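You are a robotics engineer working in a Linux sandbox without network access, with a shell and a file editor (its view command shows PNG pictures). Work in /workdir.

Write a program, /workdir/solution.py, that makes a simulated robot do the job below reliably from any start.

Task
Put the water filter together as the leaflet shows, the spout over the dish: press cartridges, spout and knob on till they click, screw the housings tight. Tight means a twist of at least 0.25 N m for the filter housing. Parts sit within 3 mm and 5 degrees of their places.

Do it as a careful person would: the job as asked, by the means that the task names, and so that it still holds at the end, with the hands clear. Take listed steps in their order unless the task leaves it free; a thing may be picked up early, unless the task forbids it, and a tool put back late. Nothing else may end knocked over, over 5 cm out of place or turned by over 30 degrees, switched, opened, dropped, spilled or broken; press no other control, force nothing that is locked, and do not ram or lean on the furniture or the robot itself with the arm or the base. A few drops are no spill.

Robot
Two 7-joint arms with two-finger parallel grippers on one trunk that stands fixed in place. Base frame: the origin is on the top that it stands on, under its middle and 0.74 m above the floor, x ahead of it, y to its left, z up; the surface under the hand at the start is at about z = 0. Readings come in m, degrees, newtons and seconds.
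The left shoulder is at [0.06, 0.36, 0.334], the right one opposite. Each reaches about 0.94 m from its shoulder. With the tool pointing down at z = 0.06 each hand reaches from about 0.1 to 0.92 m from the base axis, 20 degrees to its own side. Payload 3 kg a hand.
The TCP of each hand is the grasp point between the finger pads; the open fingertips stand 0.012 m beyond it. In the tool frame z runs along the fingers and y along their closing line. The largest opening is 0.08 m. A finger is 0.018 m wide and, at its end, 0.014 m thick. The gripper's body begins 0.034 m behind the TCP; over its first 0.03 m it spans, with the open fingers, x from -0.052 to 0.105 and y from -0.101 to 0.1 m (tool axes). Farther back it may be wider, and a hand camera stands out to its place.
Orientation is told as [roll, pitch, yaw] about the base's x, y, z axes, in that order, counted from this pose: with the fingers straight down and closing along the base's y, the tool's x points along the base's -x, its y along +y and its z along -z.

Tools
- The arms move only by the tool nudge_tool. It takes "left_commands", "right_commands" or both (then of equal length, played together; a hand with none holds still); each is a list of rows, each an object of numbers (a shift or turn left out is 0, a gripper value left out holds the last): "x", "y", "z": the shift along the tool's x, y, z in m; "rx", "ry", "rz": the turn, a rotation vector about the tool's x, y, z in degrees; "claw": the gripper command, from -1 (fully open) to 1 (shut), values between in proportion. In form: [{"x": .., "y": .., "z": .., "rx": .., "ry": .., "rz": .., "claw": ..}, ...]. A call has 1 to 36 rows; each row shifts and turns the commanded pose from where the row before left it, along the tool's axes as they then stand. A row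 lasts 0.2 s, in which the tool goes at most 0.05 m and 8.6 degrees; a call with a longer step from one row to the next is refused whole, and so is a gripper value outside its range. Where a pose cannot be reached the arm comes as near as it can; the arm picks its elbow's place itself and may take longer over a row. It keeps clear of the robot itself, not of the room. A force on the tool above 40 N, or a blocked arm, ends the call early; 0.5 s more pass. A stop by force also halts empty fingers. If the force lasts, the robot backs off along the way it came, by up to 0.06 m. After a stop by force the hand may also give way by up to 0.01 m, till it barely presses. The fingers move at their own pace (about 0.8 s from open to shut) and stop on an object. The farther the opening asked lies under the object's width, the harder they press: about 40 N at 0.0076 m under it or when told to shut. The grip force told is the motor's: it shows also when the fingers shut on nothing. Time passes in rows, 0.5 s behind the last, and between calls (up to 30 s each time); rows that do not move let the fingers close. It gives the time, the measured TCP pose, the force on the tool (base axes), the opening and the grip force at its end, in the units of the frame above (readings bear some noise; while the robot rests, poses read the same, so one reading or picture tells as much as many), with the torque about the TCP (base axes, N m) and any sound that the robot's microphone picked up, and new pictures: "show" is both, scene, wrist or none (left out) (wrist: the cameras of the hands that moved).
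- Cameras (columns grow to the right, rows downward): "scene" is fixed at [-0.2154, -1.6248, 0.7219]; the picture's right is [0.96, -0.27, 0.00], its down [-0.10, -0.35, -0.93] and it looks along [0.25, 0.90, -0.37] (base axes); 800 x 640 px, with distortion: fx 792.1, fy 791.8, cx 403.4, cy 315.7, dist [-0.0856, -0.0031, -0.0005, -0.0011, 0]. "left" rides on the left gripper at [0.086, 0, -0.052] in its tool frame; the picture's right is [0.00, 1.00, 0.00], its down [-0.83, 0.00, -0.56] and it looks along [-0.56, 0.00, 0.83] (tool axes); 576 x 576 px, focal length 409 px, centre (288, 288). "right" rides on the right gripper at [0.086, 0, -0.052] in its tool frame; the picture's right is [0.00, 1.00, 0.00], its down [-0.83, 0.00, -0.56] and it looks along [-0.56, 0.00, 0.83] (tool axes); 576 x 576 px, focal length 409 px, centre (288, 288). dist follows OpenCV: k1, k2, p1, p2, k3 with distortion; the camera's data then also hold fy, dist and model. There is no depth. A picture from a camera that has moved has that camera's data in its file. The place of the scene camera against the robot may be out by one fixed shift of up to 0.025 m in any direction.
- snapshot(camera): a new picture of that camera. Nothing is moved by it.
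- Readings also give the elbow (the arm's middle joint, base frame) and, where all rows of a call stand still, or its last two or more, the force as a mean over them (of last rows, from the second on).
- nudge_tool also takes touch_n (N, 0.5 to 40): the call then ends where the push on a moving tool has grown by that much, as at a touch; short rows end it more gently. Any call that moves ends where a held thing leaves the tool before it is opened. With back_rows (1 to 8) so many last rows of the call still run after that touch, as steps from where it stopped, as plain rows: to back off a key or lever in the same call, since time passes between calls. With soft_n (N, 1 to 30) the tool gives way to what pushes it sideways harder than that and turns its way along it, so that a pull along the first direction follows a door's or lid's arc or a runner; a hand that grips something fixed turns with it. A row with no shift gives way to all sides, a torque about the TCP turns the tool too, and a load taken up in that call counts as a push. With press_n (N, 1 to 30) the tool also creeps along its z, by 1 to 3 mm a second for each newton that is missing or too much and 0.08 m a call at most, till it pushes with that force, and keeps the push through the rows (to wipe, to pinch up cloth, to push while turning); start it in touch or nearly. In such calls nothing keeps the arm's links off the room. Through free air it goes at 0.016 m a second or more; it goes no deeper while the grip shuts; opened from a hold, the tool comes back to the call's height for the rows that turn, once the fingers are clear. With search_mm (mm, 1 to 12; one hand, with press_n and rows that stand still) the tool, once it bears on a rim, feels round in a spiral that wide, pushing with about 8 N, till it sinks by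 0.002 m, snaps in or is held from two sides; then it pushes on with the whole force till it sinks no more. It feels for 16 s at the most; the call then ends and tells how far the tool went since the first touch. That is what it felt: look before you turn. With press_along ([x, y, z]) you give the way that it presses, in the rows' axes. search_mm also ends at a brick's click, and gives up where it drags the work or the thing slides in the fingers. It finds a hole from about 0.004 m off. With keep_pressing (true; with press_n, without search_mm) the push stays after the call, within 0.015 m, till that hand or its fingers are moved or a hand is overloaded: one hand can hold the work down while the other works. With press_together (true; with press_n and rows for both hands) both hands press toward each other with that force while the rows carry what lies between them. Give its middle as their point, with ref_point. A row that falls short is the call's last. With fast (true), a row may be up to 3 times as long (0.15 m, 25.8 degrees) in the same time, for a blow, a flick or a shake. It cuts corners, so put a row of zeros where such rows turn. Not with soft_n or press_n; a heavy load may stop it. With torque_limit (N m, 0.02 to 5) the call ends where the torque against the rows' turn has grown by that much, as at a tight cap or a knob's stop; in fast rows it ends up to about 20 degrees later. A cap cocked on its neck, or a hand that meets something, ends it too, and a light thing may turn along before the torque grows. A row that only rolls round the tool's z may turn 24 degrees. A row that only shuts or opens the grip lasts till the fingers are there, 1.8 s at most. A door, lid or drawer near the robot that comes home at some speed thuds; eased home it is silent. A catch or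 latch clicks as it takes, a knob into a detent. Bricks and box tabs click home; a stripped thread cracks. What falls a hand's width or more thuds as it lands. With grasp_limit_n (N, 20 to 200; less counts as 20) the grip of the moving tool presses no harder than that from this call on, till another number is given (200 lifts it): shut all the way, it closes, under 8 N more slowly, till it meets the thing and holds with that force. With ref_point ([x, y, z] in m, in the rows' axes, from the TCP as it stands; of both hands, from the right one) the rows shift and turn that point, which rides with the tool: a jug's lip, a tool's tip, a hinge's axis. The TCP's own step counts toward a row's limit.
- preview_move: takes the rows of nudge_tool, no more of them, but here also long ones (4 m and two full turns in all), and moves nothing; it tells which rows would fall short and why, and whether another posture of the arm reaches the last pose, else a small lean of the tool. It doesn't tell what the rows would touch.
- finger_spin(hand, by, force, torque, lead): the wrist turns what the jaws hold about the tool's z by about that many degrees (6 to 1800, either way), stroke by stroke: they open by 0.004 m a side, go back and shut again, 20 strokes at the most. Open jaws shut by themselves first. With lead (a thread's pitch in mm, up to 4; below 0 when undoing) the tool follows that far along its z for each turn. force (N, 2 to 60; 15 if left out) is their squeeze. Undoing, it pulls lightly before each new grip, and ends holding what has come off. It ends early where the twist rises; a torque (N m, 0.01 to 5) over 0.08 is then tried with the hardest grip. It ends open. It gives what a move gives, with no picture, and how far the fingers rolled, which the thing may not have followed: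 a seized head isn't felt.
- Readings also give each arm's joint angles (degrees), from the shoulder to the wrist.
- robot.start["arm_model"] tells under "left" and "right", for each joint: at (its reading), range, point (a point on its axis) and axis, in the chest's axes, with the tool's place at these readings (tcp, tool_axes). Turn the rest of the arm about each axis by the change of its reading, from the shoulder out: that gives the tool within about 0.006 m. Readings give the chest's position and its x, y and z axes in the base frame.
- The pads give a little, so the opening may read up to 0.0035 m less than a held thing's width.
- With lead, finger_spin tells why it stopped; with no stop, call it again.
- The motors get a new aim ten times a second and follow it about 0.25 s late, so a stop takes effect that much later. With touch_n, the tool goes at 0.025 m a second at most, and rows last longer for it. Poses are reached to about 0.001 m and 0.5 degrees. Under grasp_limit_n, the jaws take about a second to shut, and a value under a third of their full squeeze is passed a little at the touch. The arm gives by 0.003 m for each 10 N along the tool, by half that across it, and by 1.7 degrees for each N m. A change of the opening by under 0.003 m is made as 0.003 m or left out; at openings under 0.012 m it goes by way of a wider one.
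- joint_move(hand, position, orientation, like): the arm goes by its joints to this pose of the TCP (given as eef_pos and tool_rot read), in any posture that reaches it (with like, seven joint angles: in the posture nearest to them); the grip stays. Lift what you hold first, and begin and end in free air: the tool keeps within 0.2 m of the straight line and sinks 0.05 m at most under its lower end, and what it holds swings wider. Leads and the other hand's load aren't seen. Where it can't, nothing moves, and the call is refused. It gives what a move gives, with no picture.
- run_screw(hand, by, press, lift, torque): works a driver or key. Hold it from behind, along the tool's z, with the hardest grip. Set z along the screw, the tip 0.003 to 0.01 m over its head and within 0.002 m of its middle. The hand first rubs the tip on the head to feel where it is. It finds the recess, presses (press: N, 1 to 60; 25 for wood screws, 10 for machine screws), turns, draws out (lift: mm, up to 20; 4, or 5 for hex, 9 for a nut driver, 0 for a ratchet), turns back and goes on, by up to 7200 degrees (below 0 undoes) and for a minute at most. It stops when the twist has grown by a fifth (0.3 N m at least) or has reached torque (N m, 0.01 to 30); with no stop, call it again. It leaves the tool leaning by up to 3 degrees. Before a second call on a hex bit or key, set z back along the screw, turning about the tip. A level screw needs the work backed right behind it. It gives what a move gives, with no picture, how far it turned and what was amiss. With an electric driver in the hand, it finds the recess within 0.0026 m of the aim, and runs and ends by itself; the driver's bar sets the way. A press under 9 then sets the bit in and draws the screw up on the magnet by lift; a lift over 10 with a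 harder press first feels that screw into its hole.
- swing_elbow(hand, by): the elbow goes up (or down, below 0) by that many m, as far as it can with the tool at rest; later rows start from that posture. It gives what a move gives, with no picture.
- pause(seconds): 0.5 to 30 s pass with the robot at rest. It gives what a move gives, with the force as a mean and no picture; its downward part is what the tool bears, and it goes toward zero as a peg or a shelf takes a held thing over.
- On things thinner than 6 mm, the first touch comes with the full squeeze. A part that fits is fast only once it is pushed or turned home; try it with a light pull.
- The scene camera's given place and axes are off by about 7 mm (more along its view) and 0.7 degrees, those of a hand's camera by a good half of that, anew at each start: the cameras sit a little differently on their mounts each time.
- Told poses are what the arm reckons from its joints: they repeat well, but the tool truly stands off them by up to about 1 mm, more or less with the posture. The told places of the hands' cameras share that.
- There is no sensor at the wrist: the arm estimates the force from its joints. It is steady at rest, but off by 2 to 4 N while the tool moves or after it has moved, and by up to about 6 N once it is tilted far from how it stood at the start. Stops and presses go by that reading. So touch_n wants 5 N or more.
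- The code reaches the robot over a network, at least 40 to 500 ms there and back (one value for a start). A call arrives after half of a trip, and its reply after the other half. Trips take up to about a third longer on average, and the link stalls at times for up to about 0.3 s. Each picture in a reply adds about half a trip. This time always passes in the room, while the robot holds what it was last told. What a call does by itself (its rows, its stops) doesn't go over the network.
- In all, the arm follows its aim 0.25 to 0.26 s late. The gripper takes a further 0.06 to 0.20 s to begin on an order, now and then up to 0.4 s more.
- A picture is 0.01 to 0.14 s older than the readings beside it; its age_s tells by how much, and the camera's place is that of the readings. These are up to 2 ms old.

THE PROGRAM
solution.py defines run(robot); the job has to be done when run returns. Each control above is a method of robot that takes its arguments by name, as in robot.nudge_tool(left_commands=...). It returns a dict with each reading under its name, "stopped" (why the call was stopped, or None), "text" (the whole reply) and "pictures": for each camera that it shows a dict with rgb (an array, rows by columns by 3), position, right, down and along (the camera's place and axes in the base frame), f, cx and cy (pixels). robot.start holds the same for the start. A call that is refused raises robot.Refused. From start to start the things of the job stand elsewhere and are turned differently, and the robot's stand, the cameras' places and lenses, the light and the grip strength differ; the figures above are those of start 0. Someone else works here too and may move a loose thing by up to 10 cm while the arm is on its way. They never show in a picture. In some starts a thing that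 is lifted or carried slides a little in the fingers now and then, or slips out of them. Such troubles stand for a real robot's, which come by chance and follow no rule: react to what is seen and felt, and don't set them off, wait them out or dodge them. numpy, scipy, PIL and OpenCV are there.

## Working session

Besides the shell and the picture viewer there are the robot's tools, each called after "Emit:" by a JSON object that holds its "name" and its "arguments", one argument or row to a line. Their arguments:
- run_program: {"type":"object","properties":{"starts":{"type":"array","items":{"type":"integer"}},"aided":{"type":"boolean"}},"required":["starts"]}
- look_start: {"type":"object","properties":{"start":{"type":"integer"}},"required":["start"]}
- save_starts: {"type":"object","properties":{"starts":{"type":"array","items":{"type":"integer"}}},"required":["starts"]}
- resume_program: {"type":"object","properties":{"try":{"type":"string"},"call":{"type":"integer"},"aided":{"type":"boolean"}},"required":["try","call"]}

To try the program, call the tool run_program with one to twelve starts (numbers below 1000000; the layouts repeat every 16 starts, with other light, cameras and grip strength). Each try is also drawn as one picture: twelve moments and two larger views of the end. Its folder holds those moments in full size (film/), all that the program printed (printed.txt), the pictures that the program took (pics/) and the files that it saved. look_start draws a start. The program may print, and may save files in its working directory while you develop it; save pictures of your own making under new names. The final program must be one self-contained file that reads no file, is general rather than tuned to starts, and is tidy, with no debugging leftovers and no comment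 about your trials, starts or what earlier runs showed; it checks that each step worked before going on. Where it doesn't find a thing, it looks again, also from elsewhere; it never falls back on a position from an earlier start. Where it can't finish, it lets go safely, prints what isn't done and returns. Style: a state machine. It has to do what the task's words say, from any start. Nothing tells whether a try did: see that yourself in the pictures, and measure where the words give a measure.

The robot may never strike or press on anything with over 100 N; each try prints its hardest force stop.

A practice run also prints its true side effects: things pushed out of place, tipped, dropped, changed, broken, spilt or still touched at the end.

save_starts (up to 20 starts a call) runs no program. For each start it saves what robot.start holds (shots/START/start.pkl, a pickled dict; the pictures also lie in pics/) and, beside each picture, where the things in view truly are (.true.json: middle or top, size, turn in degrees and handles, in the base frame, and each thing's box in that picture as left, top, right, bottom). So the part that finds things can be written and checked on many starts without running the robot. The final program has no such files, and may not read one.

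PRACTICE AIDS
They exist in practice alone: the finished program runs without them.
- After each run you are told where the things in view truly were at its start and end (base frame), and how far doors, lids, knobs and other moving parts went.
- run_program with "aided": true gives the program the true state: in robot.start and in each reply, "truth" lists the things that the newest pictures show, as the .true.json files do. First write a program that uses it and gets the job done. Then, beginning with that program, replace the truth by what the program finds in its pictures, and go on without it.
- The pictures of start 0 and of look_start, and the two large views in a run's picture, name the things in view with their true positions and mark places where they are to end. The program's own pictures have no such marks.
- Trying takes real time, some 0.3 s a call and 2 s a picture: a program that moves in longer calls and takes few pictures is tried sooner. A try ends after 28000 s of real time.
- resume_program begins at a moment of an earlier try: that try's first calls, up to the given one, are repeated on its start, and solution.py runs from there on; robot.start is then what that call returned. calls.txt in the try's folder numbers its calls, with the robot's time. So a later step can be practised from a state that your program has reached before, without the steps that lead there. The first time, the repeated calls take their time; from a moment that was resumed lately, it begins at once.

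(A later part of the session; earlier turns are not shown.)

```bash
cd /workdir && cat src/50_finding.py src/45_shapes.py; cat dev/chaos.py dev/hooks.py dev/build.sh dev/lg.sh
```

```text
# ---------------------------------------------------------------------------
# Finding things.
# ---------------------------------------------------------------------------
def brightness(view, hidden):
    """How much brighter each pixel is than the table round it, as a logarithm."""
    grey = view.channel(GREY)
    table = np.where(hidden, np.median(grey[~hidden]) if not hidden.all() else 128, grey)
    small = cv2.resize(np.clip(table, 0, 255).astype(np.uint8), None, fx=0.125, fy=0.125, interpolation=cv2.INTER_AREA)
    window = 2 * int(np.clip(0.012 * view.focal / origin(view.pose)[2], 8, 30)) + 1
    around = cv2.medianBlur(np.pad(small, window, "reflect"), window)[window:-window, window:-window]
    return np.log((grey + 8) / (cv2.resize(around.astype(np.float32), grey.shape[::-1]) + 8))


def cue_map(view, cue, hidden):
    """How much each pixel looks like a thing of the given look, from 0 to 1."""
    red, green, blue = np.moveaxis(view.balanced / (view.channel(GREY)[..., None] + 10), -1, 0)
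    tint = np.maximum(np.maximum(red, green), blue) - np.minimum(np.minimum(red, green), blue)
    if cue == "red":
        return ramp(red - np.maximum(green, blue), 0.3, 0.6)
    if cue == "green":
        return ramp(green - np.maximum(red, blue), 0.12, 0.3)
    if cue == "blue":
        return ramp(blue - red, 0.25, 0.45) * ramp(blue - green, 0.05, 0.15)
    if cue == "wood":
        return ramp(green - blue, 0.12, 0.25) * ramp(red - green, 0.6, 0.45) * ramp(red - green, 0, 0.1)
    plain = ramp(tint, 0.4, 0.25)
    if cue == "white":
        return ramp(brightness(view, hidden), 0.15, 0.35) * plain
    if cue == "black":
        return ramp(brightness(view, hidden), -0.2, -0.5) * plain
    return view.channel(RIPPLE) / 100 * plain


class Search:
    """Looks for shapes over a part of the table, leaving out the pixels of solids that are known."""

    def __init__(self, views, solids, low, high, cell=0.003):
        self.views, self.cell = views, cell
        self.xs, self.ys = (np.arange(a, b, cell, dtype=np.float32) for a, b in zip(low, high))
        self.hidden = [(view.paint(solids, 3) | view.finger_mask) > 0 for view in views]
        self.cues, self.layers = {}, {}

    def cue(self, name):
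        if name not in self.cues:
            self.cues[name] = [cue_map(view, name, hidden).astype(np.float32)
                               for view, hidden in zip(self.views, self.hidden)]
        return self.cues[name]

    def layer(self, name, height):
        """A map of the level plane at that height: how well the views agree that the look is there."""
        if (name, height) not in self.layers:
            total = 0
            plane = np.array([[0, self.cell, self.xs[0]], [self.cell, 0, self.ys[0]], [0, 0, height], [0, 0, 1]])
            for view, image, hidden in zip(self.views, self.cue(name), self.hidden):
                lens = np.array([[view.focal, 0, view.centre[0]], [0, view.focal, view.centre[1]], [0, 0, 1]])
                warp = lens @ invert(view.pose)[:3] @ plane
                pair = cv2.warpPerspective(np.dstack([image * ~hidden, ~hidden]), warp, (len(self.ys), len(self.xs)),
                                           flags=cv2.INTER_LINEAR | cv2.WARP_INVERSE_MAP)
                rows, columns = np.indices(pair.shape[:2])
                depth = warp[2, 0] * columns + warp[2, 1] * rows + warp[2, 2]
                total = total + pair * (depth > 0.03)[..., None]
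            self.layers[name, height] = np.pad(total[..., 0] / (total[..., 1] + 0.1), self.border)
        return self.layers[name, height]

    @property
    def border(self):
        return int(0.36 / self.cell)

    def guesses(self, shape, lie, headings, count):
        """The best places for the shape lying this way, as (score, pose)."""
        inside, outside = shape.probes(lie)
        weights = np.repeat(np.float32([1 / len(inside), -1 / len(outside)]), [len(inside), len(outside)])
        points = np.vstack([inside, outside])
        layers = [self.layer(shape.cue, round(z / 0.008) * 0.008) for z in points[:, 2]]
        best = np.full((len(self.xs), len(self.ys)), -1, np.float32)
        best_heading = np.zeros_like(best)
        for heading in headings:
            score = np.zeros_like(best)
            cells = np.round(carry(turn(2, heading), points)[:, :2] / self.cell).astype(int) + self.border
            for layer, (i, j), weight in zip(layers, cells, weights):
                score += weight * layer[i:i + len(self.xs), j:j + len(self.ys)]
            best_heading[score > best] = heading
            best = np.maximum(best, score)
        found = []
        for _ in range(count):
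            i, j = np.unravel_index(best.argmax(), best.shape)
            pose = shift(float(self.xs[i]), float(self.ys[j])) @ turn(2, best_heading[i, j]) @ lie
            found.append((float(best[i, j]), pose))
            cv2.circle(best, (int(j), int(i)), int(0.025 / self.cell), -1, -1)
        return found


def calibrate(views, base, solids):
    """Fits the base's pose and the cameras' errors to the base's edges. Returns the pose and the share borne out."""
    cameras = list({view.camera: None for view in views})
    rough = not all(camera.calibrated for camera in cameras)
    freedom = np.array([0.1, 0.1, 1e-5, 1e-5, 1e-5, 0.3] + ([0.005] * 3 + [0.01] * 3) * len(cameras))
    motion, start = np.zeros(len(freedom)), base
    for k, camera in enumerate(cameras, 1):
        motion[6 * k:6 * k + 6] = [*origin(camera.error), *turn_between(np.eye(4), camera.error)]
    for reach in (40, 40, 12, 5, 3, 2, 2) if rough else (10, 6, 4, 3, 2, 2):
        matrix = np.diag(1 / freedom ** 2)
        pull, borne, total = -matrix @ motion, 0, 0
        blockers = solids + [solid.placed(base) for solid in BASE.solids]
        for view in views:
            slip = best_slip(view, BASE, base, reach) if reach > 10 else np.zeros(2)
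            edges = find_edges(view, BASE, base, blockers, 4 if reach > 10 else reach, slip)
            if len(edges.points) < (110 if reach > 10 else 40):
                continue
            k = cameras.index(view.camera) + 1
            rows = np.zeros((len(edges.points), len(motion)))
            rows[:, :6], rows[:, 6 * k:6 * k + 6] = edges.rows(base), -edges.rows(view.pose)
            weights = edges.weights(reach) / (4 if reach <= 10 else 100)
            matrix += rows.T @ (rows * weights[:, None])
            pull += rows.T @ (edges.offsets * weights)
            borne, total = borne + (edges.found * (np.abs(edges.offsets) < 1.2)).sum(), total + len(edges.points)
        motion += np.linalg.solve(matrix, pull)
        base = start @ small_motion(motion[:6])
        for k, camera in enumerate(cameras, 1):
            camera.error = small_motion(motion[6 * k:6 * k + 6])
    for camera in cameras:
        camera.calibrated = True
    return base, borne / max(total, 100)
# ---------------------------------------------------------------------------
# The things on the table. A part's frame lies in the middle of the end that
# goes down when it is fitted, with z up along its axis.
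# ---------------------------------------------------------------------------
DECK, NECK_TOP = 0.030, 0.0525
NECKS = [(0.008, y) for y in (0.140, 0.055, -0.030)]
LABELS = [(-0.041, y) for _, y in NECKS]
RECESS, SPOUT_POST, KNOB_POST = (-0.021, -0.102), (0.034, -0.102), (0.020, -0.158)
UPRIGHT = np.eye(4)
MIXES = {"red": (1, -0.5, -0.5), "green": (-0.5, 1, -0.5), "blue": (-1, 0, 1), "wood": (1, 0, -1),
         "white": GREY, "black": tuple(-share for share in GREY), "busy": GREY}


def rectangle(x, y, z, half_x, half_y):
    return [(x + i * half_x, y + j * half_y, z) for i, j in ((-1, -1), (1, -1), (1, 1), (-1, 1))]


def chamfered(radius, height, foot, head):
    """The profile of a cylinder whose rims are cut back by so much."""
    return [(0, 0), (radius - foot, 0), (radius, foot), (radius, height - head), (radius - head, height), (0, height)]


class Shape:
    """What a thing looks like: its colour cue, its solids and the ways it can lie (pose, headings)."""

    def __init__(self, name, cue, solids, lies):
        self.name, self.cue, self.solids, self.lies = name, cue, solids, lies
        self.mix, self.signed, self.shiny = MIXES[cue], cue not in ("busy", "white"), False
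        self.contrast, self.tolerance = 6 if cue in ("white", "black", "busy") else 10, 0.0006
        corners = np.vstack([solid.corners for solid in solids])
        self.middle = (corners.min(0) + corners.max(0)) / 2

    def creases(self, eye):
        """The lines in view that lie within the outline."""
        return []


class Fixture(Shape):
    """A shape whose outline is a fixed set of lines."""

    def __init__(self, name, cue, solids, headings, lines, inside, outside):
        super().__init__(name, cue, solids, [(UPRIGHT, headings)])
        self.signed, self.lines = False, joined(lines)
        self.inside, self.outside = joined(inside)[0], joined(outside)[0]

    def probes(self, lie):
        """Points that bear the shape's cue, and points round it that don't."""
        return self.inside, self.outside

    def outline(self, eye):
        return self.lines


class Round(Shape):
    """A turned shape.

    Its profile runs in (radius, z) from the inside of its foot outward, up and inward.
    Seams are circles that show on its flank; plate is the radius of one on its top.
    """

    def __init__(self, name, cue, profile, rolls=True, seams=(), plate=None):
        self.profile, self.seams, self.plate = np.array(profile, float), seams, plate
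        self.radius, self.height = self.profile.max(0).tolist()
        self.flipped = shift(z=self.height) @ turn(0, 180)
        self.lying = shift(z=self.radius) @ turn(1, 90) @ shift(z=-self.height / 2)
        super().__init__(name, cue, [post(0, 0, 0, self.height, self.radius)],
                         [(UPRIGHT, [0])] + [(self.lying, range(0, 180, 10))] * rolls)
        size = min(self.radius, self.height / 2)
        spread = circle(0, 0, 0, self.radius - size, 1 if size == self.radius else 24)
        levels = np.linspace(size, self.height - size, 1 + math.ceil((self.height - 2 * size) / size * 1.5))
        self.balls = np.array([(x, y, z, size) for x, y, _ in spread for z in levels])

    def leaning(self, degrees):
        """The pose in which it leans by that much on one of its rims."""
        pose = turn(1, degrees)
        return moved(pose, -carry(pose, self.solids[0].corners)[:, 2].min() * UP)

    def probes(self, lie):
        floor = lie[2, 3] - (self.radius if lie[2, 2] < 0.5 else 0)
        if lie[2, 2] < 0.5:
            inside = [trace(rectangle(0, 0, self.radius, self.height / 2 - 0.004, self.radius * share), 0.008)
                      for share in (0.2, 0.75)]
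            outside = [trace(rectangle(0, 0, self.radius, self.height / 2 + 0.009, self.radius + 0.007), 0.008)]
        elif self.profile[0, 0] > 0:
            inside = [trace(circle(0, 0, self.height, self.radius - 0.0025), 0.006)]
            outside = [trace(circle(0, 0, self.height, self.radius + step), 0.01) for step in (-0.013, 0.008)]
        else:
            inside = [trace(circle(0, 0, z, self.radius * share), 0.008)
                      for z, share in ((self.height, 0.3), (self.height, 0.75), (self.height / 2, 0.6))]
            outside = [trace(circle(0, 0, self.height, self.radius + 0.008), 0.008)]
        return joined(inside)[0] + floor * UP, joined(outside)[0] + floor * UP

    @cached_property
    def outward(self):
        return circle(0, 0, 0, 1, max(24, round(1600 * self.radius)))

    def outline(self, eye):
        """The rims and flanks that part the faces turned to the eye from the others."""
        out, lines = self.outward, []
        radii, heights = self.profile.T
        facing = ((out @ eye - radii[:-1, None]) * np.diff(heights)[:, None]
                  - ((eye[2] - heights[:-1]) * np.diff(radii))[:, None]) > 0
        for i in range(int(radii[0] == 0), len(facing)):
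            if not (self.plate and eye[2] > self.height and heights[i] == self.height):
                way = facing[i - 1].astype(int) - facing[i]
                rim, along = out * radii[i] + UP * heights[i], np.cross(UP, out) * way[:, None]
                lines.append((rim[way != 0], along[way != 0]))
            if heights[i + 1] - heights[i] > 0.004 and np.hypot(*eye[:2]) > radii[i] * 1.05:
                for side in (1, -1):
                    angle = math.atan2(eye[1], eye[0]) + side * math.acos(radii[i] / np.hypot(*eye[:2]))
                    ends = [(radii[i] * math.cos(angle), radii[i] * math.sin(angle), z) for z in heights[i:i + 2]]
                    lines.append(trace(ends[::-side], 0.003, closed=False))
        return joined(lines)

    def creases(self, eye):
        out = self.outward
        front = out[out @ eye > self.radius]
        lines = [(front * radius + UP * z, np.cross(UP, front)) for radius, z in self.seams
                 if 0.003 < z < self.height - 0.003 or (eye[2] - z) * (z - self.height / 2) > 0]
        if self.plate and eye[2] > self.height:
            lines += [(out * self.plate + UP * self.height, np.cross(UP, out))] * 2
        return lines


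class Grille(Round):
    """The dish with its slots, which run along x."""

    def __init__(self, dish):
        super().__init__(dish.name, dish.cue, dish.profile, plate=dish.plate)
        end = circle(0, 0, self.height, 0.00125, 12)[np.arange(-3, 4)]
        self.slots = [np.vstack([end + (half, 0, 0), (end + (half, 0, 0)) * [-1, -1, 1]]) + (0, 0.0058 * row, 0)
                      for row, half in enumerate((0.0101, 0.0153, 0.0179, 0.0187, 0.0179, 0.0153, 0.0101), -3)]
        self.marks = [trace(slot, 0.003) for slot in self.slots]

    def creases(self, eye):
        return super().creases(eye) + self.marks


class Spout(Shape):
    """A collar and a bent tube; the hook points along -x."""

    def __init__(self):
        self.radius, self.height, self.gauge, self.loop = 0.013, 0.15, 0.004, shift(-0.028, 0, 0.118)
        self.collar = Round("collar", "busy", chamfered(self.radius, 0.04, 0.0005, 0.0015))
        self.tube = trace(self.spine(5), 0.003, False)
        spine = self.spine(30)
        lying = [shift(-0.075, 0, 0.013) @ turn(1, 93.6) @ turn(2, side) for side in (90, -90)]
        super().__init__("spout", "busy", self.collar.solids + [rod(a, b, 0.0045) for a, b in zip(spine, spine[1:])],
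                         [(lie, range(0, 360, 5)) for lie in lying] + [(UPRIGHT, range(0, 360, 15))])
        self.shiny, self.tolerance = True, 0.001
        self.balls = np.vstack([self.collar.balls, np.insert(self.tube[0][::3], 3, self.gauge, 1)])

    def spine(self, step):
        """The tube's middle line, with a corner every so many degrees of the hook."""
        hook = origin(self.loop @ turn(1, -np.arange(0, 181, step)) @ shift(0.028))
        return np.vstack([[0, 0, 0.04], hook, hook[-1] - 0.01 * UP])

    def probes(self, lie):
        points, along = (column[::3] for column in self.tube)
        across = np.cross(along, [0, 1, 0]) if lie[2, 2] < 0.5 else np.array([0, 1, 0])
        collar = np.array([(x, 0, z) for x in (-0.007, 0.007) for z in (0.005, 0.015, 0.025, 0.035)])
        outside = [points + 0.013 * across, points - 0.013 * across, collar * [3.2, 1, 1]]
        return carry(lie, np.vstack([points, collar])), carry(lie, np.vstack(outside))

    def outline(self, eye):
        points, along = self.tube
        across = unit(np.cross(along, eye - points)) * self.gauge
        clear = np.abs((unit(eye - points) * along).sum(1)) < 0.93
        flanks = [((points + side * across)[clear], -side * along[clear]) for side in (1, -1)]
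        points, along = joined([self.collar.outline(eye)] + flanks)
        shown = ~np.any([solid.hides(eye, points, 0.02) for solid in self.solids], 0)
        return points[shown], along[shown]


def on_leaflet(*spots):
    """Points of the leaflet's slanted face, given across it and up it."""
    return [(up * 0.5, across, up * 0.866) for across, up in spots]


BASE = Fixture(
    "base", "white",
    [box((-0.058, 0.058), (-0.185, 0.185), (0, DECK)), box((-0.013, 0.013), (-0.208, 0.208), (0, 0.007)),
     post(*SPOUT_POST, DECK, 0.0503, 0.006), post(*KNOB_POST, DECK, 0.044, 0.005)]
    + [post(*neck, DECK, NECK_TOP, 0.0235) for neck in NECKS],
    range(-60, 61, 2),
    [trace(rectangle(0, 0, DECK, 0.058, 0.185), 0.008), trace(circle(*RECESS, DECK, 0.0293, 72), 0.006)]
    + [trace(rectangle(*label, DECK, 0.0097, 0.025), 0.006) for label in LABELS]
    + [trace(circle(*neck, NECK_TOP, 0.020, 72), 0.005) for neck in NECKS],
    [trace(rectangle(0, 0, DECK, 0.05, 0.177), 0.03)], [trace(rectangle(0, 0, DECK, 0.07, 0.2), 0.03)])
RULES = ([trace(on_leaflet((-0.202, up), (0.202, up)), 0.012, False) for up in (0.001, 0.010, 0.097, 0.185)]
         + [trace(on_leaflet((y, 0.010), (y, 0.185)), 0.012, False)
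            for y in (-0.21, -0.202, -0.0675, 0.0675, 0.202, 0.21)])
LEAFLET = Fixture(
    "leaflet", "busy", [Solid([(x, y, z) for y in (-0.21, 0.21) for x, z in ((0, 0), (0.153, 0.265), (0.193, 0))])],
    range(-45, 46, 1), RULES, RULES + [trace(on_leaflet((-0.19, 0.045), (0.19, 0.045)), 0.012, False)],
    [trace([(-0.014, -0.21, 0), (-0.014, 0.21, 0)], 0.012, False)]
    + [trace(on_leaflet((y, 0), (y, 0.15)), 0.012, False) for y in (-0.225, 0.225)])
REST = Fixture(
    "spout rest", "wood",
    [box((-0.045, 0.045), (-0.035, 0.035), (0, 0.008)), box((-0.025, 0.025), (-0.006, 0.006), (0, 0.028))],
    range(0, 180, 6), [trace(rectangle(0, 0, 0.008, 0.045, 0.035), 0.005)],
    [trace(rectangle(0, 0, 0.008, 0.04, 0.03), 0.01)], [trace(rectangle(0, 0, 0.008, 0.051, 0.041), 0.01)])

RING = Round("seal ring", "red", [(0.0249, 0), (0.0293, 0), (0.0293, 0.008), (0.0249, 0.008), (0.0249, 0)], rolls=False)
CARTRIDGES = [Round(f"{colour} cartridge", colour, chamfered(0.0171, 0.085, 0.0008, 0.0006),
                    seams=[(0.0167, 0.0004), (0.0167, 0.0847)]) for colour in ("white", "black", "green")]
HOUSING = Round("housing", "blue", chamfered(0.0282, 0.098, 0.0001, 0.0022), seams=[(0.028, 0.016), (0.028, 0.09)])
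DISH = Round("dish", "busy", chamfered(0.028, 0.02, 0.001, 0.001), plate=0.025)
GRILLE = Grille(DISH)
KNOB = Round("knob", "blue", chamfered(0.0145, 0.026, 0.0002, 0.002))
SPOUT = Spout()
# ---- chaos: lets parts go on purpose, to practise the recovery ----
MOST_SETBACKS=45
_C={'rng':None,'count':{}}
CHANCE={'spout':(0.8,4),'dish':(0.6,2),'knob':(0.6,2),'housing':(0.2,1),'seal ring':(0.3,1)}
_follow=Arm.follow
def follow(self,route,*onward):
    job=_J['job']
    if _C['rng'] is None: _C['rng']=np.random.default_rng(int(abs(self.robot.start['left_eef_pos'][0])*1e4+time.time())%100000)
    if _J['state']!='carry' or route.hop is not None: return _follow(self,route,*onward)
    rng,part=_C['rng'],job.plan.part; p,most=CHANCE.get(part.shape.name,(0.35,2))
    if rng.random()>p or _C['count'].get(id(part),0)>=most: return _follow(self,route,*onward)
    _C['count'][id(part)]=_C['count'].get(id(part),0)+1
    leg=route.legs[0]; rel=np.abs(origin(leg)-origin(job.world.base.pose)); w=0.25+((rel[:,0]<0.12)&(rel[:,1]<0.25))*1.0
    k=rng.choice(len(leg),p=w/w.sum())
    if k: self.travel(leg[:k])
    rows=self.rows(leg[k:k+2]); rows[0]['claw']=float(np.clip(1-(job.plan.grip.width+0.02)/0.04,-1,1))
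    self.nudge(rows+[{}]*5); raise Halt('CHAOS %s at %s'%(part.shape.name,(origin(self.pose)-origin(job.world.base.pose)).round(2)))
Arm.follow=follow
# ---- development hooks ----
import pickle, time, traceback, builtins
_log=open('log.txt','w'); _J={'n':0,'clock':0,'calls':0,'truth':None,'state':''}
def LOG(*a): _log.write(' '.join(str(x) for x in a)+'\n'); _log.flush()
def mm(v): return '('+' '.join('%.1f'%x for x in np.ravel(v)*1000)+')'
np.set_printoptions(suppress=True)
MOST_SETBACKS=20
def print(*a): LOG('!!',*a)
_read=Arm.read
def read(self,reply):
    _J['clock']=reply.get('clock',0); t=reply.get('text','')
    if reply.get('stopped') and 'as much as was asked' not in reply['stopped']: LOG('   stopped:',reply['stopped'][:160])
    if 'heard' in t: LOG('   '+t[t.index('heard'):].split('\n')[0][:80])
    _J['last']=reply
    return _read(self,reply)
Arm.read=read
def look(self):
    r=self.robot.snapshot(camera=self.hand); p=r['pictures'][self.hand]; v=View(p,self.camera,self.pose,self.width); v.n=_J['n']=_J['n']+1
    job=_J['job']; T=r.get('truth'); _J['truth']=T['things'] if isinstance(T,dict) else T
    pickle.dump(dict(pic={**p,'rgb':cv2.imencode('.png',np.asarray(p['rgb'],np.uint8))[1]},hand=self.hand,tool=self.pose,width=self.width,error=self.camera.error,state=_J['state'],
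        things=[t.pose for t in job.world.things],seats=[None if t.seat is None else job.world.seats.index(t.seat) for t in job.world.things],hold=job.hold,place=job.place,
        part=job.plan and job.world.things.index(job.plan.part),truth=_J['truth'],arms=[(a.pose,a.posture) for a in job.arms]),open('view%03d.pkl'%v.n,'wb'))
    return v
Arm.look=look
_fit=fit
def fit(shape,pose,views,solids,freedom,frame=None,search=0.006):
    out,sup=_fit(shape,pose,views,solids,freedom,frame,search)
    if _J['state']=='align':
        F=np.eye(4) if frame is None else frame; c=lambda P: carry(P,shape.middle[None])[0]; tr=''
        if _J['truth'] and shape is not BASE:
            t=min(_J['truth'],key=lambda t: length(np.array(t['centre'])-c(out))); tr='truth-fit '+mm(np.array(t['centre'])-c(out))
        if shape is not BASE or sup<0.6 or length(c(out)-c(pose))>0.0008: LOG('   v%s fit %s d%s rot%s sup %.2f'%(views[0].n if views else '-',shape.name[:5],mm((c(out)-c(pose))@F[:3,:3]),np.degrees(Rotation.from_matrix(F[:3,:3].T@out[:3,:3]@pose[:3,:3].T@F[:3,:3]).as_rotvec()).round().astype(int),sup),tr)
    return out,sup
def _wrap(cls,name,after):
    f=getattr(cls,name)
    def g(self,*a,**k):
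        r=f(self,*a,**k); after(self,r,*a,**k); return r
    setattr(cls,name,g)
_wrap(Arm,'feel',lambda s,r,pose,*a,**k: LOG('   feel off',mm(origin(s.pose)-origin(pose))) if _J['state']!='approach' and not (_J['state'] in('fit','set_down') and pose[2,3]-_J['job'].goal[2,3]>0.015) or r>0.002 else None)
_wrap(Arm,'press',lambda s,r,f,**k: LOG('   press',f,k or '','h %.1f'%(1000*_J['job'].height()),_J['last']['text'].partition('since the first')[2].split('\n')[0] if k else ''))
_wrap(Arm,"grip",lambda s,r,w,*a: LOG('   width %.4f'%s.width) if w==0 else None)
_wrap(Arm,'hop',lambda s,r,q: LOG('   hop err' if np.abs(s.posture-q).max()<0.1 else '!! hop off',np.degrees(np.abs(s.posture-q)).max().round()))
_hop=Arm.hop
def _h(s,q):
    try: _hop(s,q)
    except s.robot.Refused: LOG('   hop refused',s.hand,np.degrees(s.posture).round(),np.degrees(q).round(),origin(s.pose).round(2),origin(s.chain.tool(q)).round(2)); raise
Arm.hop=_h
_wrap(World,'orient',lambda s,r,p,v: LOG('   orient %s %.2f'%(p.shape.name[:5],r)) if p.shape not in(RING,SPOUT) and r<1 and (len(v)==1 or abs(r)<1) else None)
_wrap(Arm,'twist',lambda s,r,*a: LOG('   screwed',a,r,'h %.1f'%(1000*_J['job'].height()),[l for l in _J['last']['text'].split('\n') if 'roll' in l or 'twist' in l][:1]))
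def _settled(s,r,thing,pose,views,state='check'):
    if _J['state']!=state: return
    c=lambda P: carry(P,thing.shape.middle[None])[0]; tr=''
    if _J['truth']: tr='truth-fit '+mm(min((np.array(t['centre'])-c(r[0]) for t in _J['truth']),key=length))
    LOG('   v%d %s d%s turn %.0f sup %.2f'%(views[0].n,state[:5],mm(c(r[0])-c(pose)),np.degrees(np.arccos(np.clip(r[0][:3,2]@pose[:3,2],-1,1))),r[1]),tr)
def _seatfit(s,r,thing,pose,views,freedom=None,**k):
    if freedom is ON_A_SEAT and (_J['state'] in('check','review') or r[1]>0.35 and thing.shape is not SPOUT or r[1]>0.45):
        LOG('   v%d seatfit %s %s d%s turn %.1f s %.2f'%(views[0].n if views else 0,_J['state'],thing.shape.name[:5],mm(origin(r[0])-origin(pose)),np.degrees(length(turn_between(pose,r[0]))),r[1]))
_wrap(World,'fit',_seatfit)
_wrap(World,'settle',_settled); _wrap(World,'refit',lambda *a: _settled(*a,'approach'))
def _plan(s,p):
    if p is None: return LOG('NO PLAN')
    d='%s %s at %s'%(p.arm.hand,p.part.shape.name,p.part.middle.round(3))
    if isinstance(p,Tamp): LOG('PLAN %.0fs tamp'%_J['clock'],d)
    elif isinstance(p,Push): LOG('PLAN %.0fs push'%_J['clock'],d,p.offset.round(3),p.tool[:3,2].round(2))
    else: LOG('PLAN %.0fs'%_J['clock'],d,'grip z%.0f tilt %.0f'%(p.grip.tool[2,3]*1000,math.degrees(math.acos(np.clip(-p.grip.tool[2,2],-1,1)))),'-> seat' if p.target.seat else '-> up' if upright(p.target.places[0]) else '-> lie')
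_wrap(Planner,'next_plan',_plan)
def _surveyed(s,r):
    LOG('SURVEYED',[x.shape.name[:5] for x in s.world.seats[3:6]],'missing',[t.shape.name for t in s.world.things if t.pose is None],'base',None if s.world.base.pose is None else mm(origin(s.world.base.pose)),[mm(origin(a.camera.error)) for a in s.arms])
_wrap(Job,'survey',_surveyed)
def _sb(s,r,trouble,state):
    if not isinstance(trouble,(str,Halt,s.robot.Refused)): LOG(traceback.format_exc()); builtins.print('ERROR',repr(trouble))
    if s.arm and _J['state']!='check': LOG('   (v%d in %s)'%(s.arm.look().n,_J['state']))
_wrap(Job,'setback',_sb)
def in_reach(self,poses,*onward):
    marks=np.unique(np.linspace(0,len(poses)-1,24).round().astype(int)); P=np.array([*poses[marks],*onward])
    t=self.robot.preview_move(**{f"{self.hand}_commands":self.rows(P)})['text']
    if 'every row is in reach' in t: return True
    _J['pv']=_J.get('pv',0)+1; pickle.dump((self.hand,self.posture,P,t),open('preview%d.pkl'%_J['pv'],'wb'))
    LOG('   preview',_J['pv'],'of',len(P),t[:230].replace('\n',' ')); return False
Arm.in_reach=in_reach
for _s in State:
    if _s is not State.END:
        def _mk(name,f):
            def g(self):
                _J['state']=name
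                if name in('recover','look_again','leave','survey'): LOG(name.upper())
                return f(self)
            return g
        setattr(Job,_s.name.lower(),_mk(_s.name.lower(),getattr(Job,_s.name.lower())))
def run(robot):
    _J['job']=job=Job(robot); t=time.time(); pickle.dump({k:v for k,v in robot.start.items() if k!='pictures'},open('start.pkl','wb'))
    try: job.run()
    except Exception: LOG(traceback.format_exc()); builtins.print('CRASH',traceback.format_exc()[-300:])
    builtins.print('setbacks',job.setbacks,'open',len(job.world.open_seats()))
    LOG('END clock %.0f real %.0f'%(_J['clock'],time.time()-t))
#!/bin/bash
# build.sh [final | extra dev files...]
cd /workdir; python3 - "$@" <<'P'
import glob,sys
parts=[open(f).read().rstrip('\n')+'\n' for f in sorted(glob.glob('src/*.py'))]
if 'final' not in sys.argv: parts+=[open(f).read() for f in ['dev/hooks.py']+sys.argv[1:]]
open('solution.py','w').write('\n\n'.join(parts))
P
python3 -m py_compile solution.py
#!/bin/bash
# lg.sh run : compact log; only the plans that had something odd
python3 - "$@" <<'P'
import sys,glob,re
full='-a' in sys.argv
for a in sys.argv[1:]:
  if a=='-a': continue
  for d in (glob.glob(f'/workdir/runs/{a}') or sorted(glob.glob(f'/workdir/runs/{a}*'))):
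    t=open(d+'/log.txt').read(); blocks=re.split(r'\n(?=PLAN|NO PLAN|END)',t); print('==',d.split('/')[-1],len(blocks)-2,'plans',blocks[-1].strip()[:40])
    for b in blocks:
        odd='!!' in b or 'REVIEW' in b or 'Traceback' in b or 'limit' in b or 'blocked' in b or 'push' in b[:20] or 'search' in b or 'heard: th' in b or 'missing [\'' in b
        odd=odd or any(float(x)<0.4 for x in re.findall(r'(?<!base) sup ([\d.]+)',b)) or any(max(map(abs,map(float,x.split()[:2])))>2.6 for x in re.findall(r'truth-fit \(([^)]*)\)',b))
        if odd or full: print('\n'.join(l[:190] for l in b.strip().split('\n') if full or not re.match(r'\s+(width|hop err|press \d+  h|heard: snap|stopped: the twist|stopped: .*it sank)|RECOVER',l)))
P
```

```bash
cd /workdir && bash dev/lg.sh 036_start96 036_start97 | cut -c1-150 | grep -v "seatfit\|hop err" | head -230
```

```text
== 036_start96 36 plans END clock 2201 real 2380
PLAN 216s right seal ring at [ 0.191 -0.499  0.004] grip z17 tilt 40 -> up
   v27 appro d(0.8 -0.2 0.0) turn 0 sup 0.99 truth-fit (0.6 -0.9 -0.0)
!! Setback: CHAOS seal ring at [ 0.02 -0.45  0.06]
   (v28 in carry)
   feel off (-0.1 -0.2 0.5)
LOOK_AGAIN
PLAN 301s right black cartridge at [0.325 0.127 0.017] grip z30 tilt 105 -> lie
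   v35 appro d(-0.7 -0.0 -0.0) turn 0 sup 0.86 truth-fit (1.2 -0.8 -0.1)
   heard: thud
!! Setback: CHAOS black cartridge at [-0.17  0.07  0.07]
   (v36 in carry)
   feel off (0.1 0.2 0.0)
LOOK_AGAIN
PLAN 488s left white cartridge at [0.349 0.2   0.017] grip z69 tilt 48 -> up
   v49 appro d(-0.7 -0.5 0.0) turn 0 sup 1.00 truth-fit (0.5 0.1 -0.1)
!! Setback: CHAOS white cartridge at [-0.11  0.12  0.1 ]
   (v50 in carry)
   feel off (-0.2 -0.2 -0.3)
LOOK_AGAIN
PLAN 589s right white cartridge at [0.349 0.201 0.043] grip z52 tilt 0 -> seat
   v57 appro d(-0.7 1.2 0.0) turn 0 sup 0.55 truth-fit (0.1 -1.2 0.5)
!! Setback: CHAOS white cartridge at [0.01 0.14 0.12]
   (v58 in carry)
   feel off (0.0 -0.2 0.6)
LOOK_AGAIN
   orient white 0.45
   orient white 0.00
PLAN 669s left white cartridge at [0.557 0.126 0.048] grip z67 tilt 20 -> seat
   v65 appro d(-5.8 -0.7 0.0) turn 1 sup 0.18 truth-fit (-47.5 147.5 -19.9)
!! Setback: the white cartridge isn't where it was
   (v66 in approach)
LOOK_AGAIN
PLAN 762s left green cartridge at [0.327 0.324 0.017] grip z42 tilt 120 -> lie
   v76 appro d(1.2 -1.3 -0.0) turn 0 sup 0.80 truth-fit (-0.9 -0.7 -0.1)
   stopped: stopped in row 4 (left hand): the held thing left the tool; the commanded pose is now the measured one
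!! Setback: stopped in row 4 (left hand): the held thing left the tool; the commanded pose is now the measured one
   (v77 in grasp)
   feel off (-0.6 0.0 0.0)
LOOK_AGAIN
   orient green 0.65
PLAN 814s right green cartridge at [0.321 0.315 0.017] grip z69 tilt 90 -> lie
   v81 appro d(-0.5 0.7 0.0) turn 0 sup 0.87 truth-fit (0.3 -1.4 -0.1)
   stopped: stopped in row 5 (right hand): the held thing left the tool; the commanded pose is now the measured one
!! Setback: stopped in row 5 (right hand): the held thing left the tool; the commanded pose is now the measured one
   (v82 in grasp)
   feel off (-0.4 -0.3 -0.3)
LOOK_AGAIN
   orient green 0.85
PLAN 908s right green cartridge at [0.331 0.181 0.017] grip z42 tilt 60 -> up
!! hop off 6.0
   v89 appro d(0.9 -1.0 -0.0) turn 0 sup 0.76 truth-fit (0.8 -0.4 -0.1)
   v90 fit green d(1.5 -0.3 -0.2) rot[0 0 0] sup 0.55 truth-fit (0.7 -0.5 -0.1)
   feel off (0.4 -0.9 6.7)
   v91 check d(1.2 -0.1 0.0) turn 0 sup 0.71 truth-fit (-0.2 -1.9 0.5)
PLAN 1172s left housing at [0.469 0.26  0.049] grip z92 tilt 0 -> seat
   v104 appro d(-0.2 1.8 -0.0) turn 0 sup 0.67 truth-fit (0.1 -0.8 0.0)
!! Setback: CHAOS housing at [0.11 0.38 0.18]
   (v105 in carry)
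   feel off (-0.2 0.2 0.0)
LOOK_AGAIN
PLAN 1212s left housing at [0.469 0.26  0.049] grip z92 tilt 0 -> seat
   v109 appro d(0.2 -0.2 -0.0) turn 0 sup 0.75 truth-fit (-0.5 -0.2 0.0)
   stopped: stopped in row 15 (left hand): the held thing left the tool; the commanded pose is now the measured one
   heard: thud
!! Setback: stopped in row 15 (left hand): the held thing left the tool; the commanded pose is now the measured one
   (v110 in carry)
   feel off (0.0 0.0 0.0)
LOOK_AGAIN
PLAN 1251s left housing at [0.471 0.055 0.049] grip z92 tilt 0 -> seat
   v114 appro d(0.1 -0.5 -0.0) turn 0 sup 0.66 truth-fit (0.0 -0.7 -0.0)
   stopped: stopped in row 10 (left hand): the held thing left the tool; the commanded pose is now the measured one
   heard: thud
!! Setback: stopped in row 10 (left hand): the held thing left the tool; the commanded pose is now the measured one
   (v115 in carry)
   feel off (0.0 0.0 0.0)
LOOK_AGAIN
PLAN 1455s right housing at [0.081 0.221 0.028] grip z8 tilt 150 -> lie
   v128 appro d(-0.8 -0.9 0.0) turn 0 sup 0.79 truth-fit (1.6 0.0 -0.2)
   heard: thud
!! Setback: CHAOS housing at [0.05 0.4  0.16]
   (v129 in carry)
   feel off (0.1 0.0 0.5)
LOOK_AGAIN
   preview 1 of 8 right hand would fall short: row 8 (row 8: the arm is stretched; short by 0.012 m and 0.0 degrees; no clear posture reaches the last
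!! Setback: the way is out of reach
   (v131 in look_again)
   feel off (0.0 0.0 0.0)
SURVEY
   preview 2 of 8 right hand would fall short: row 8 (row 8: the arm is stretched; short by 0.012 m and 0.0 degrees; no clear posture reaches the last
!! Setback: the way is out of reach
   (v132 in survey)
   feel off (0.0 0.1 0.0)
SURVEY
SURVEYED ['white', 'black', 'green'] missing [] base (359.8 -119.0 0.0) ['(-0.2 1.2 -5.6)', '(0.3 -1.0 -6.3)']
PLAN 1658s left spout at [ 0.419 -0.089  0.075] grip z125 tilt 0 -> up
   v153 appro d(-0.0 -0.5 0.0) turn 0 sup 0.76 truth-fit (-0.1 -0.1 -0.2)
   heard: thud
!! Setback: CHAOS spout at [0.12 0.08 0.24]
   (v154 in carry)
   feel off (0.0 -0.1 -0.4)
LOOK_AGAIN
SURVEY
SURVEYED ['white', 'black', 'green'] missing [] base (359.8 -119.0 0.0) ['(-0.2 1.2 -5.6)', '(0.3 -1.0 -6.3)']
NO PLAN
!! Setback: there is no way to the spout
   (v178 in choose)
SURVEY
SURVEYED ['white', 'black', 'green'] missing [] base (359.8 -119.0 0.0) ['(-0.2 1.2 -5.6)', '(0.3 -1.0 -6.3)']
NO PLAN
!! Setback: there is no way to the spout
   (v193 in choose)
SURVEY
SURVEYED ['white', 'black', 'green'] missing [] base (359.8 -119.0 0.0) ['(-0.2 1.2 -5.6)', '(0.3 -1.0 -6.3)']
NO PLAN
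!! Setback: there is no way to the spout
   (v208 in choose)
SURVEY
SURVEYED ['white', 'black', 'green'] missing [] base (359.8 -119.0 0.0) ['(-0.2 1.2 -5.6)', '(0.3 -1.0 -6.3)']
NO PLAN
!! Setback: there is no way to the spout
   (v223 in choose)
LEAVE
!! Not done: a spout isn't fitted.
!! Not done: a knob isn't fitted.
== 036_start97 13 plans END clock 1042 real 1198
PLAN 234s left white cartridge at [0.362 0.44  0.017] grip z42 tilt 60 -> up
   v30 appro d(0.1 -0.0 0.0) turn 0 sup 0.85 truth-fit (-0.3 0.7 -0.1)
   v31 fit white d(-1.4 -0.4 -0.6) rot[0 2 0] sup 0.35 truth-fit (-0.1 0.3 0.7)
   feel off (0.7 0.2 5.6)
   v32 check d(2.6 1.3 -0.0) turn 0 sup 0.88 truth-fit (-0.6 -0.9 0.5)
PLAN 359s left green cartridge at [ 0.248 -0.088  0.017] grip z69 tilt 48 -> up
   v39 appro d(-0.6 -0.3 -0.0) turn 0 sup 0.85 truth-fit (0.2 0.6 -0.1)
   stopped: stopped in row 24 (left hand): the held thing left the tool; the commanded pose is now the measured one
   heard: thud
!! Setback: stopped in row 24 (left hand): the held thing left the tool; the commanded pose is now the measured one
   (v40 in carry)
   feel off (-0.5 0.0 0.6)
LOOK_AGAIN
PLAN 509s left black cartridge at [0.411 0.53  0.043] grip z52 tilt 0 -> seat
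   v53 appro d(0.2 -0.7 -0.0) turn 0 sup 0.82 truth-fit (-0.1 0.3 0.5)
!! Setback: CHAOS black cartridge at [0.01 0.05 0.12]
   (v54 in carry)
   feel off (0.2 0.2 0.1)
LOOK_AGAIN
   orient black -0.02
SURVEY
   orient housi 0.64
SURVEYED ['white', 'black', 'green'] missing ['black cartridge'] base (410.0 29.7 -0.0) ['(-2.4 1.6 6.3)', '(-1.8 0.5 4.6)']
PLAN 750s left green cartridge at [ 0.191 -0.051  0.043] grip z52 tilt 0 -> seat
   v81 appro d(-0.1 -0.4 -0.0) turn 0 sup 0.85 truth-fit (0.5 0.5 0.5)
   v82 fit green d(-0.3 0.4 -1.0) rot[ 0 -1  0] sup 0.78 truth-fit (0.2 0.5 -0.4)
   feel off (0.2 -0.1 15.7)
!! Setback: no black cartridge is found
   (v84 in choose)
SURVEY
   orient housi 0.66
SURVEYED ['white', 'black', 'green'] missing ['black cartridge'] base (410.0 29.7 -0.0) ['(-2.4 1.6 6.3)', '(-1.8 0.5 4.6)']
!! Setback: no black cartridge is found
   (v99 in choose)
SURVEY
   orient housi 0.63
SURVEYED ['white', 'black', 'green'] missing ['black cartridge'] base (410.0 29.7 -0.0) ['(-2.4 1.6 6.3)', '(-1.8 0.5 4.6)']
!! Setback: no black cartridge is found
   (v114 in choose)
SURVEY
   orient housi 0.64
SURVEYED ['white', 'black', 'green'] missing ['black cartridge'] base (410.0 29.7 -0.0) ['(-2.4 1.6 6.3)', '(-1.8 0.5 4.6)']
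!! Setback: no black cartridge is found
   (v129 in choose)
LEAVE
!! Not done: a black cartridge isn't fitted.
!! Not done: a housing isn't fitted.
!! Not done: a housing isn't fitted.
!! Not done: a housing isn't fitted.
!! Not done: a dish isn't fitted.
!! Not done: a spout isn't fitted.
!! Not done: a knob isn't fitted.
```

```bash
cd /workdir && for s in 99 102 103; do bash dev/lg.sh 036_start$s | cut -c1-140 | grep -v "seatfit\|hop err\|feel off\|appro d\|in carry\|Not done\|orient\|stopped: stopped"; done
```

```text
== 036_start99 20 plans END clock 1122 real 1249
PLAN 142s left seal ring at [ 0.505 -0.182  0.004] grip z16 tilt 0 -> seat
!! Setback: the seal ring isn't where it was
   (v22 in approach)
LOOK_AGAIN
PLAN 202s left seal ring at [ 0.18  -0.096  0.004] grip z16 tilt 0 -> seat
!! Setback: CHAOS seal ring at [-0.05  0.    0.09]
LOOK_AGAIN
PLAN 277s right seal ring at [ 0.296 -0.056  0.022] grip z16 tilt 0 -> up
   v38 fit seal  d(1.4 -0.4 2.8) rot[ 0 -2  0] sup 0.09 truth-fit (0.8 4.9 -8.5)
   v39 check d(0.1 1.0 0.0) turn 0 sup 0.89 truth-fit (-0.1 -0.4 -0.0)
PLAN 424s left black cartridge at [0.299 0.125 0.017] grip z55 tilt 75 -> lie
!! Setback: CHAOS black cartridge at [0.07 0.33 0.16]
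LOOK_AGAIN
PLAN 493s push left black cartridge at [ 0.335 -0.216  0.028] [-0.    -0.051  0.   ] [-0.   -0.26 -0.97]
PLAN 511s push left black cartridge at [ 0.332 -0.198  0.028] [-0.002 -0.051  0.   ] [-0.01 -0.26 -0.97]
LOOK_AGAIN
SURVEY
SURVEYED ['white', 'black', 'green'] missing [] base (410.2 -69.5 -0.0) ['(0.5 -0.5 -6.6)', '(-0.6 -2.2 -4.0)']
PLAN 687s left white cartridge at [0.532 0.368 0.017] grip z55 tilt 60 -> up
!! hop off 13.0
!! Setback: CHAOS white cartridge at [0.12 0.44 0.09]
LOOK_AGAIN
PLAN 744s left white cartridge at [0.491 0.337 0.017] grip z42 tilt 60 -> up
!! hop off 8.0
   v85 fit white d(-2.8 -1.4 0.5) rot[0 1 0] sup 0.40 truth-fit (-1.5 0.4 2.6)
   v86 check d(0.0 1.6 -0.0) turn 0 sup 0.80 truth-fit (-1.0 -1.1 0.5)
PLAN 788s left white cartridge at [0.51  0.352 0.042] grip z52 tilt 0 -> seat
   heard: thud
!! Setback: CHAOS white cartridge at [0.09 0.34 0.16]
LOOK_AGAIN
NO PLAN
!! Setback: there is no way to the black cartridge
   (v95 in choose)
SURVEY
SURVEYED ['white', 'black', 'green'] missing [] base (410.2 -69.5 -0.0) ['(0.5 -0.5 -6.6)', '(-0.6 -2.2 -4.0)']
NO PLAN
!! Setback: there is no way to the black cartridge
   (v110 in choose)
SURVEY
SURVEYED ['white', 'black', 'green'] missing [] base (410.2 -69.5 -0.0) ['(0.5 -0.5 -6.6)', '(-0.6 -2.2 -4.0)']
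NO PLAN
!! Setback: there is no way to the black cartridge
   (v125 in choose)
SURVEY
SURVEYED ['white', 'black', 'green'] missing [] base (410.2 -69.5 -0.0) ['(0.5 -0.5 -6.6)', '(-0.6 -2.2 -4.0)']
NO PLAN
!! Setback: there is no way to the black cartridge
   (v140 in choose)
LEAVE
== 036_start102 34 plans END clock 1904 real 2212
PLAN 140s left seal ring at [ 0.322 -0.05   0.004] grip z16 tilt 0 -> seat
!! Setback: CHAOS seal ring at [-0.1  -0.    0.16]
LOOK_AGAIN
PLAN 218s right seal ring at [ 0.313 -0.149  0.004] grip z16 tilt 0 -> seat
!! Setback: CHAOS seal ring at [ 0.01 -0.    0.1 ]
LOOK_AGAIN
PLAN 301s right spout at [ 0.52  -0.152  0.01 ] grip z144 tilt 90 -> lie
!! Setback: stopped in row 5 (right hand): the held thing left the tool; the commanded pose is now the measured one
   (v39 in grasp)
LOOK_AGAIN
PLAN 334s right spout at [ 0.542 -0.153  0.008] grip z142 tilt 100 -> lie
PLAN 438s left housing at [0.155 0.122 0.028] grip z82 tilt 48 -> lie
   heard: thud
!! Setback: CHAOS housing at [-0.04  0.35  0.16]
LOOK_AGAIN
PLAN 492s right white cartridge at [0.282 0.064 0.017] grip z69 tilt 48 -> up
   heard: thud
!! Setback: CHAOS white cartridge at [-0.13  0.16  0.16]
LOOK_AGAIN
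PLAN 544s right white cartridge at [0.288 0.092 0.017] grip z69 tilt 60 -> up
!! Setback: CHAOS white cartridge at [-0.12  0.18  0.08]
LOOK_AGAIN
PLAN 715s right green cartridge at [0.365 0.202 0.017] grip z55 tilt 60 -> lie
   heard: thud
!! Setback: CHAOS green cartridge at [-0.19  0.13  0.07]
LOOK_AGAIN
PLAN 890s right housing at [0.37  0.25  0.049] grip z92 tilt 0 -> seat
!! Setback: the fingers met something
   (v89 in approach)
LOOK_AGAIN
PLAN 932s left housing at [0.332 0.207 0.049] grip z49 tilt 105 -> lie
!! Setback: CHAOS housing at [-0.07  0.28  0.14]
LOOK_AGAIN
PLAN 1387s left dish at [ 0.207 -0.142  0.01 ] grip z24 tilt 10 -> seat
   heard: thud
!! Setback: CHAOS dish at [-0.19 -0.06  0.15]
LOOK_AGAIN
!! Setback: the arm fell short
   (v117 in look_again)
SURVEY
SURVEYED ['white', 'black', 'green'] missing [] base (409.9 -70.4 -0.0) ['(1.8 2.6 -4.9)', '(-3.7 -1.7 -6.5)']
PLAN 1477s right dish at [ 0.226 -0.112  0.01 ] grip z24 tilt 20 -> seat
   heard: thud
!! Setback: CHAOS dish at [-0.18 -0.04  0.24]
LOOK_AGAIN
NO PLAN
!! Setback: there is no way to the spout
   (v140 in choose)
SURVEY
SURVEYED ['white', 'black', 'green'] missing [] base (409.9 -70.4 -0.0) ['(1.8 2.6 -4.9)', '(-3.7 -1.7 -6.5)']
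NO PLAN
!! Setback: there is no way to the spout
   (v155 in choose)
SURVEY
SURVEYED ['white', 'black', 'green'] missing [] base (409.9 -70.4 -0.0) ['(1.8 2.6 -4.9)', '(-3.7 -1.7 -6.5)']
NO PLAN
!! Setback: there is no way to the spout
   (v170 in choose)
SURVEY
SURVEYED ['white', 'black', 'green'] missing [] base (409.9 -70.4 -0.0) ['(1.8 2.6 -4.9)', '(-3.7 -1.7 -6.5)']
NO PLAN
!! Setback: there is no way to the spout
   (v185 in choose)
LEAVE
== 036_start103 6 plans END clock 794 real 881
PLAN 162s left seal ring at [ 0.509 -0.092  0.004] grip z16 tilt 0 -> seat
!! Setback: CHAOS seal ring at [ 0.05 -0.05  0.16]
LOOK_AGAIN
PLAN 280s left seal ring at [ 0.189 -0.264  0.004] grip z18 tilt 12 -> seat
   heard: thud
!! Setback: stopped in row 6 (left hand): the held thing left the tool; the commanded pose is now the measured one
LOOK_AGAIN
!! hop off 7.0
PLAN 356s left seal ring at [ 0.221 -0.038  0.004] grip z16 tilt 0 -> seat
!! Setback: stopped in row 12 (left hand): the held thing left the tool; the commanded pose is now the measured one
LOOK_AGAIN
SURVEY
SURVEYED ['white', 'black', 'green'] missing ['seal ring'] base (410.3 -69.3 0.0) ['(3.7 1.6 -0.5)', '(0.2 -3.1 -1.0)']
!! Setback: no seal ring is found
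   (v59 in choose)
SURVEY
SURVEYED ['white', 'black', 'green'] missing [] base (410.3 -69.3 0.0) ['(3.7 1.6 -0.5)', '(0.2 -3.1 -1.0)']
NO PLAN
!! Setback: there is no way to the seal ring
   (v74 in choose)
SURVEY
SURVEYED ['white', 'black', 'green'] missing ['seal ring'] base (410.3 -69.3 0.0) ['(3.7 1.6 -0.5)', '(0.2 -3.1 -1.0)']
!! Setback: no seal ring is found
   (v89 in choose)
SURVEY
SURVEYED ['white', 'black', 'green'] missing ['seal ring'] base (410.3 -69.3 0.0) ['(3.7 1.6 -0.5)', '(0.2 -3.1 -1.0)']
!! Setback: no seal ring is found
   (v104 in choose)
LEAVE
```

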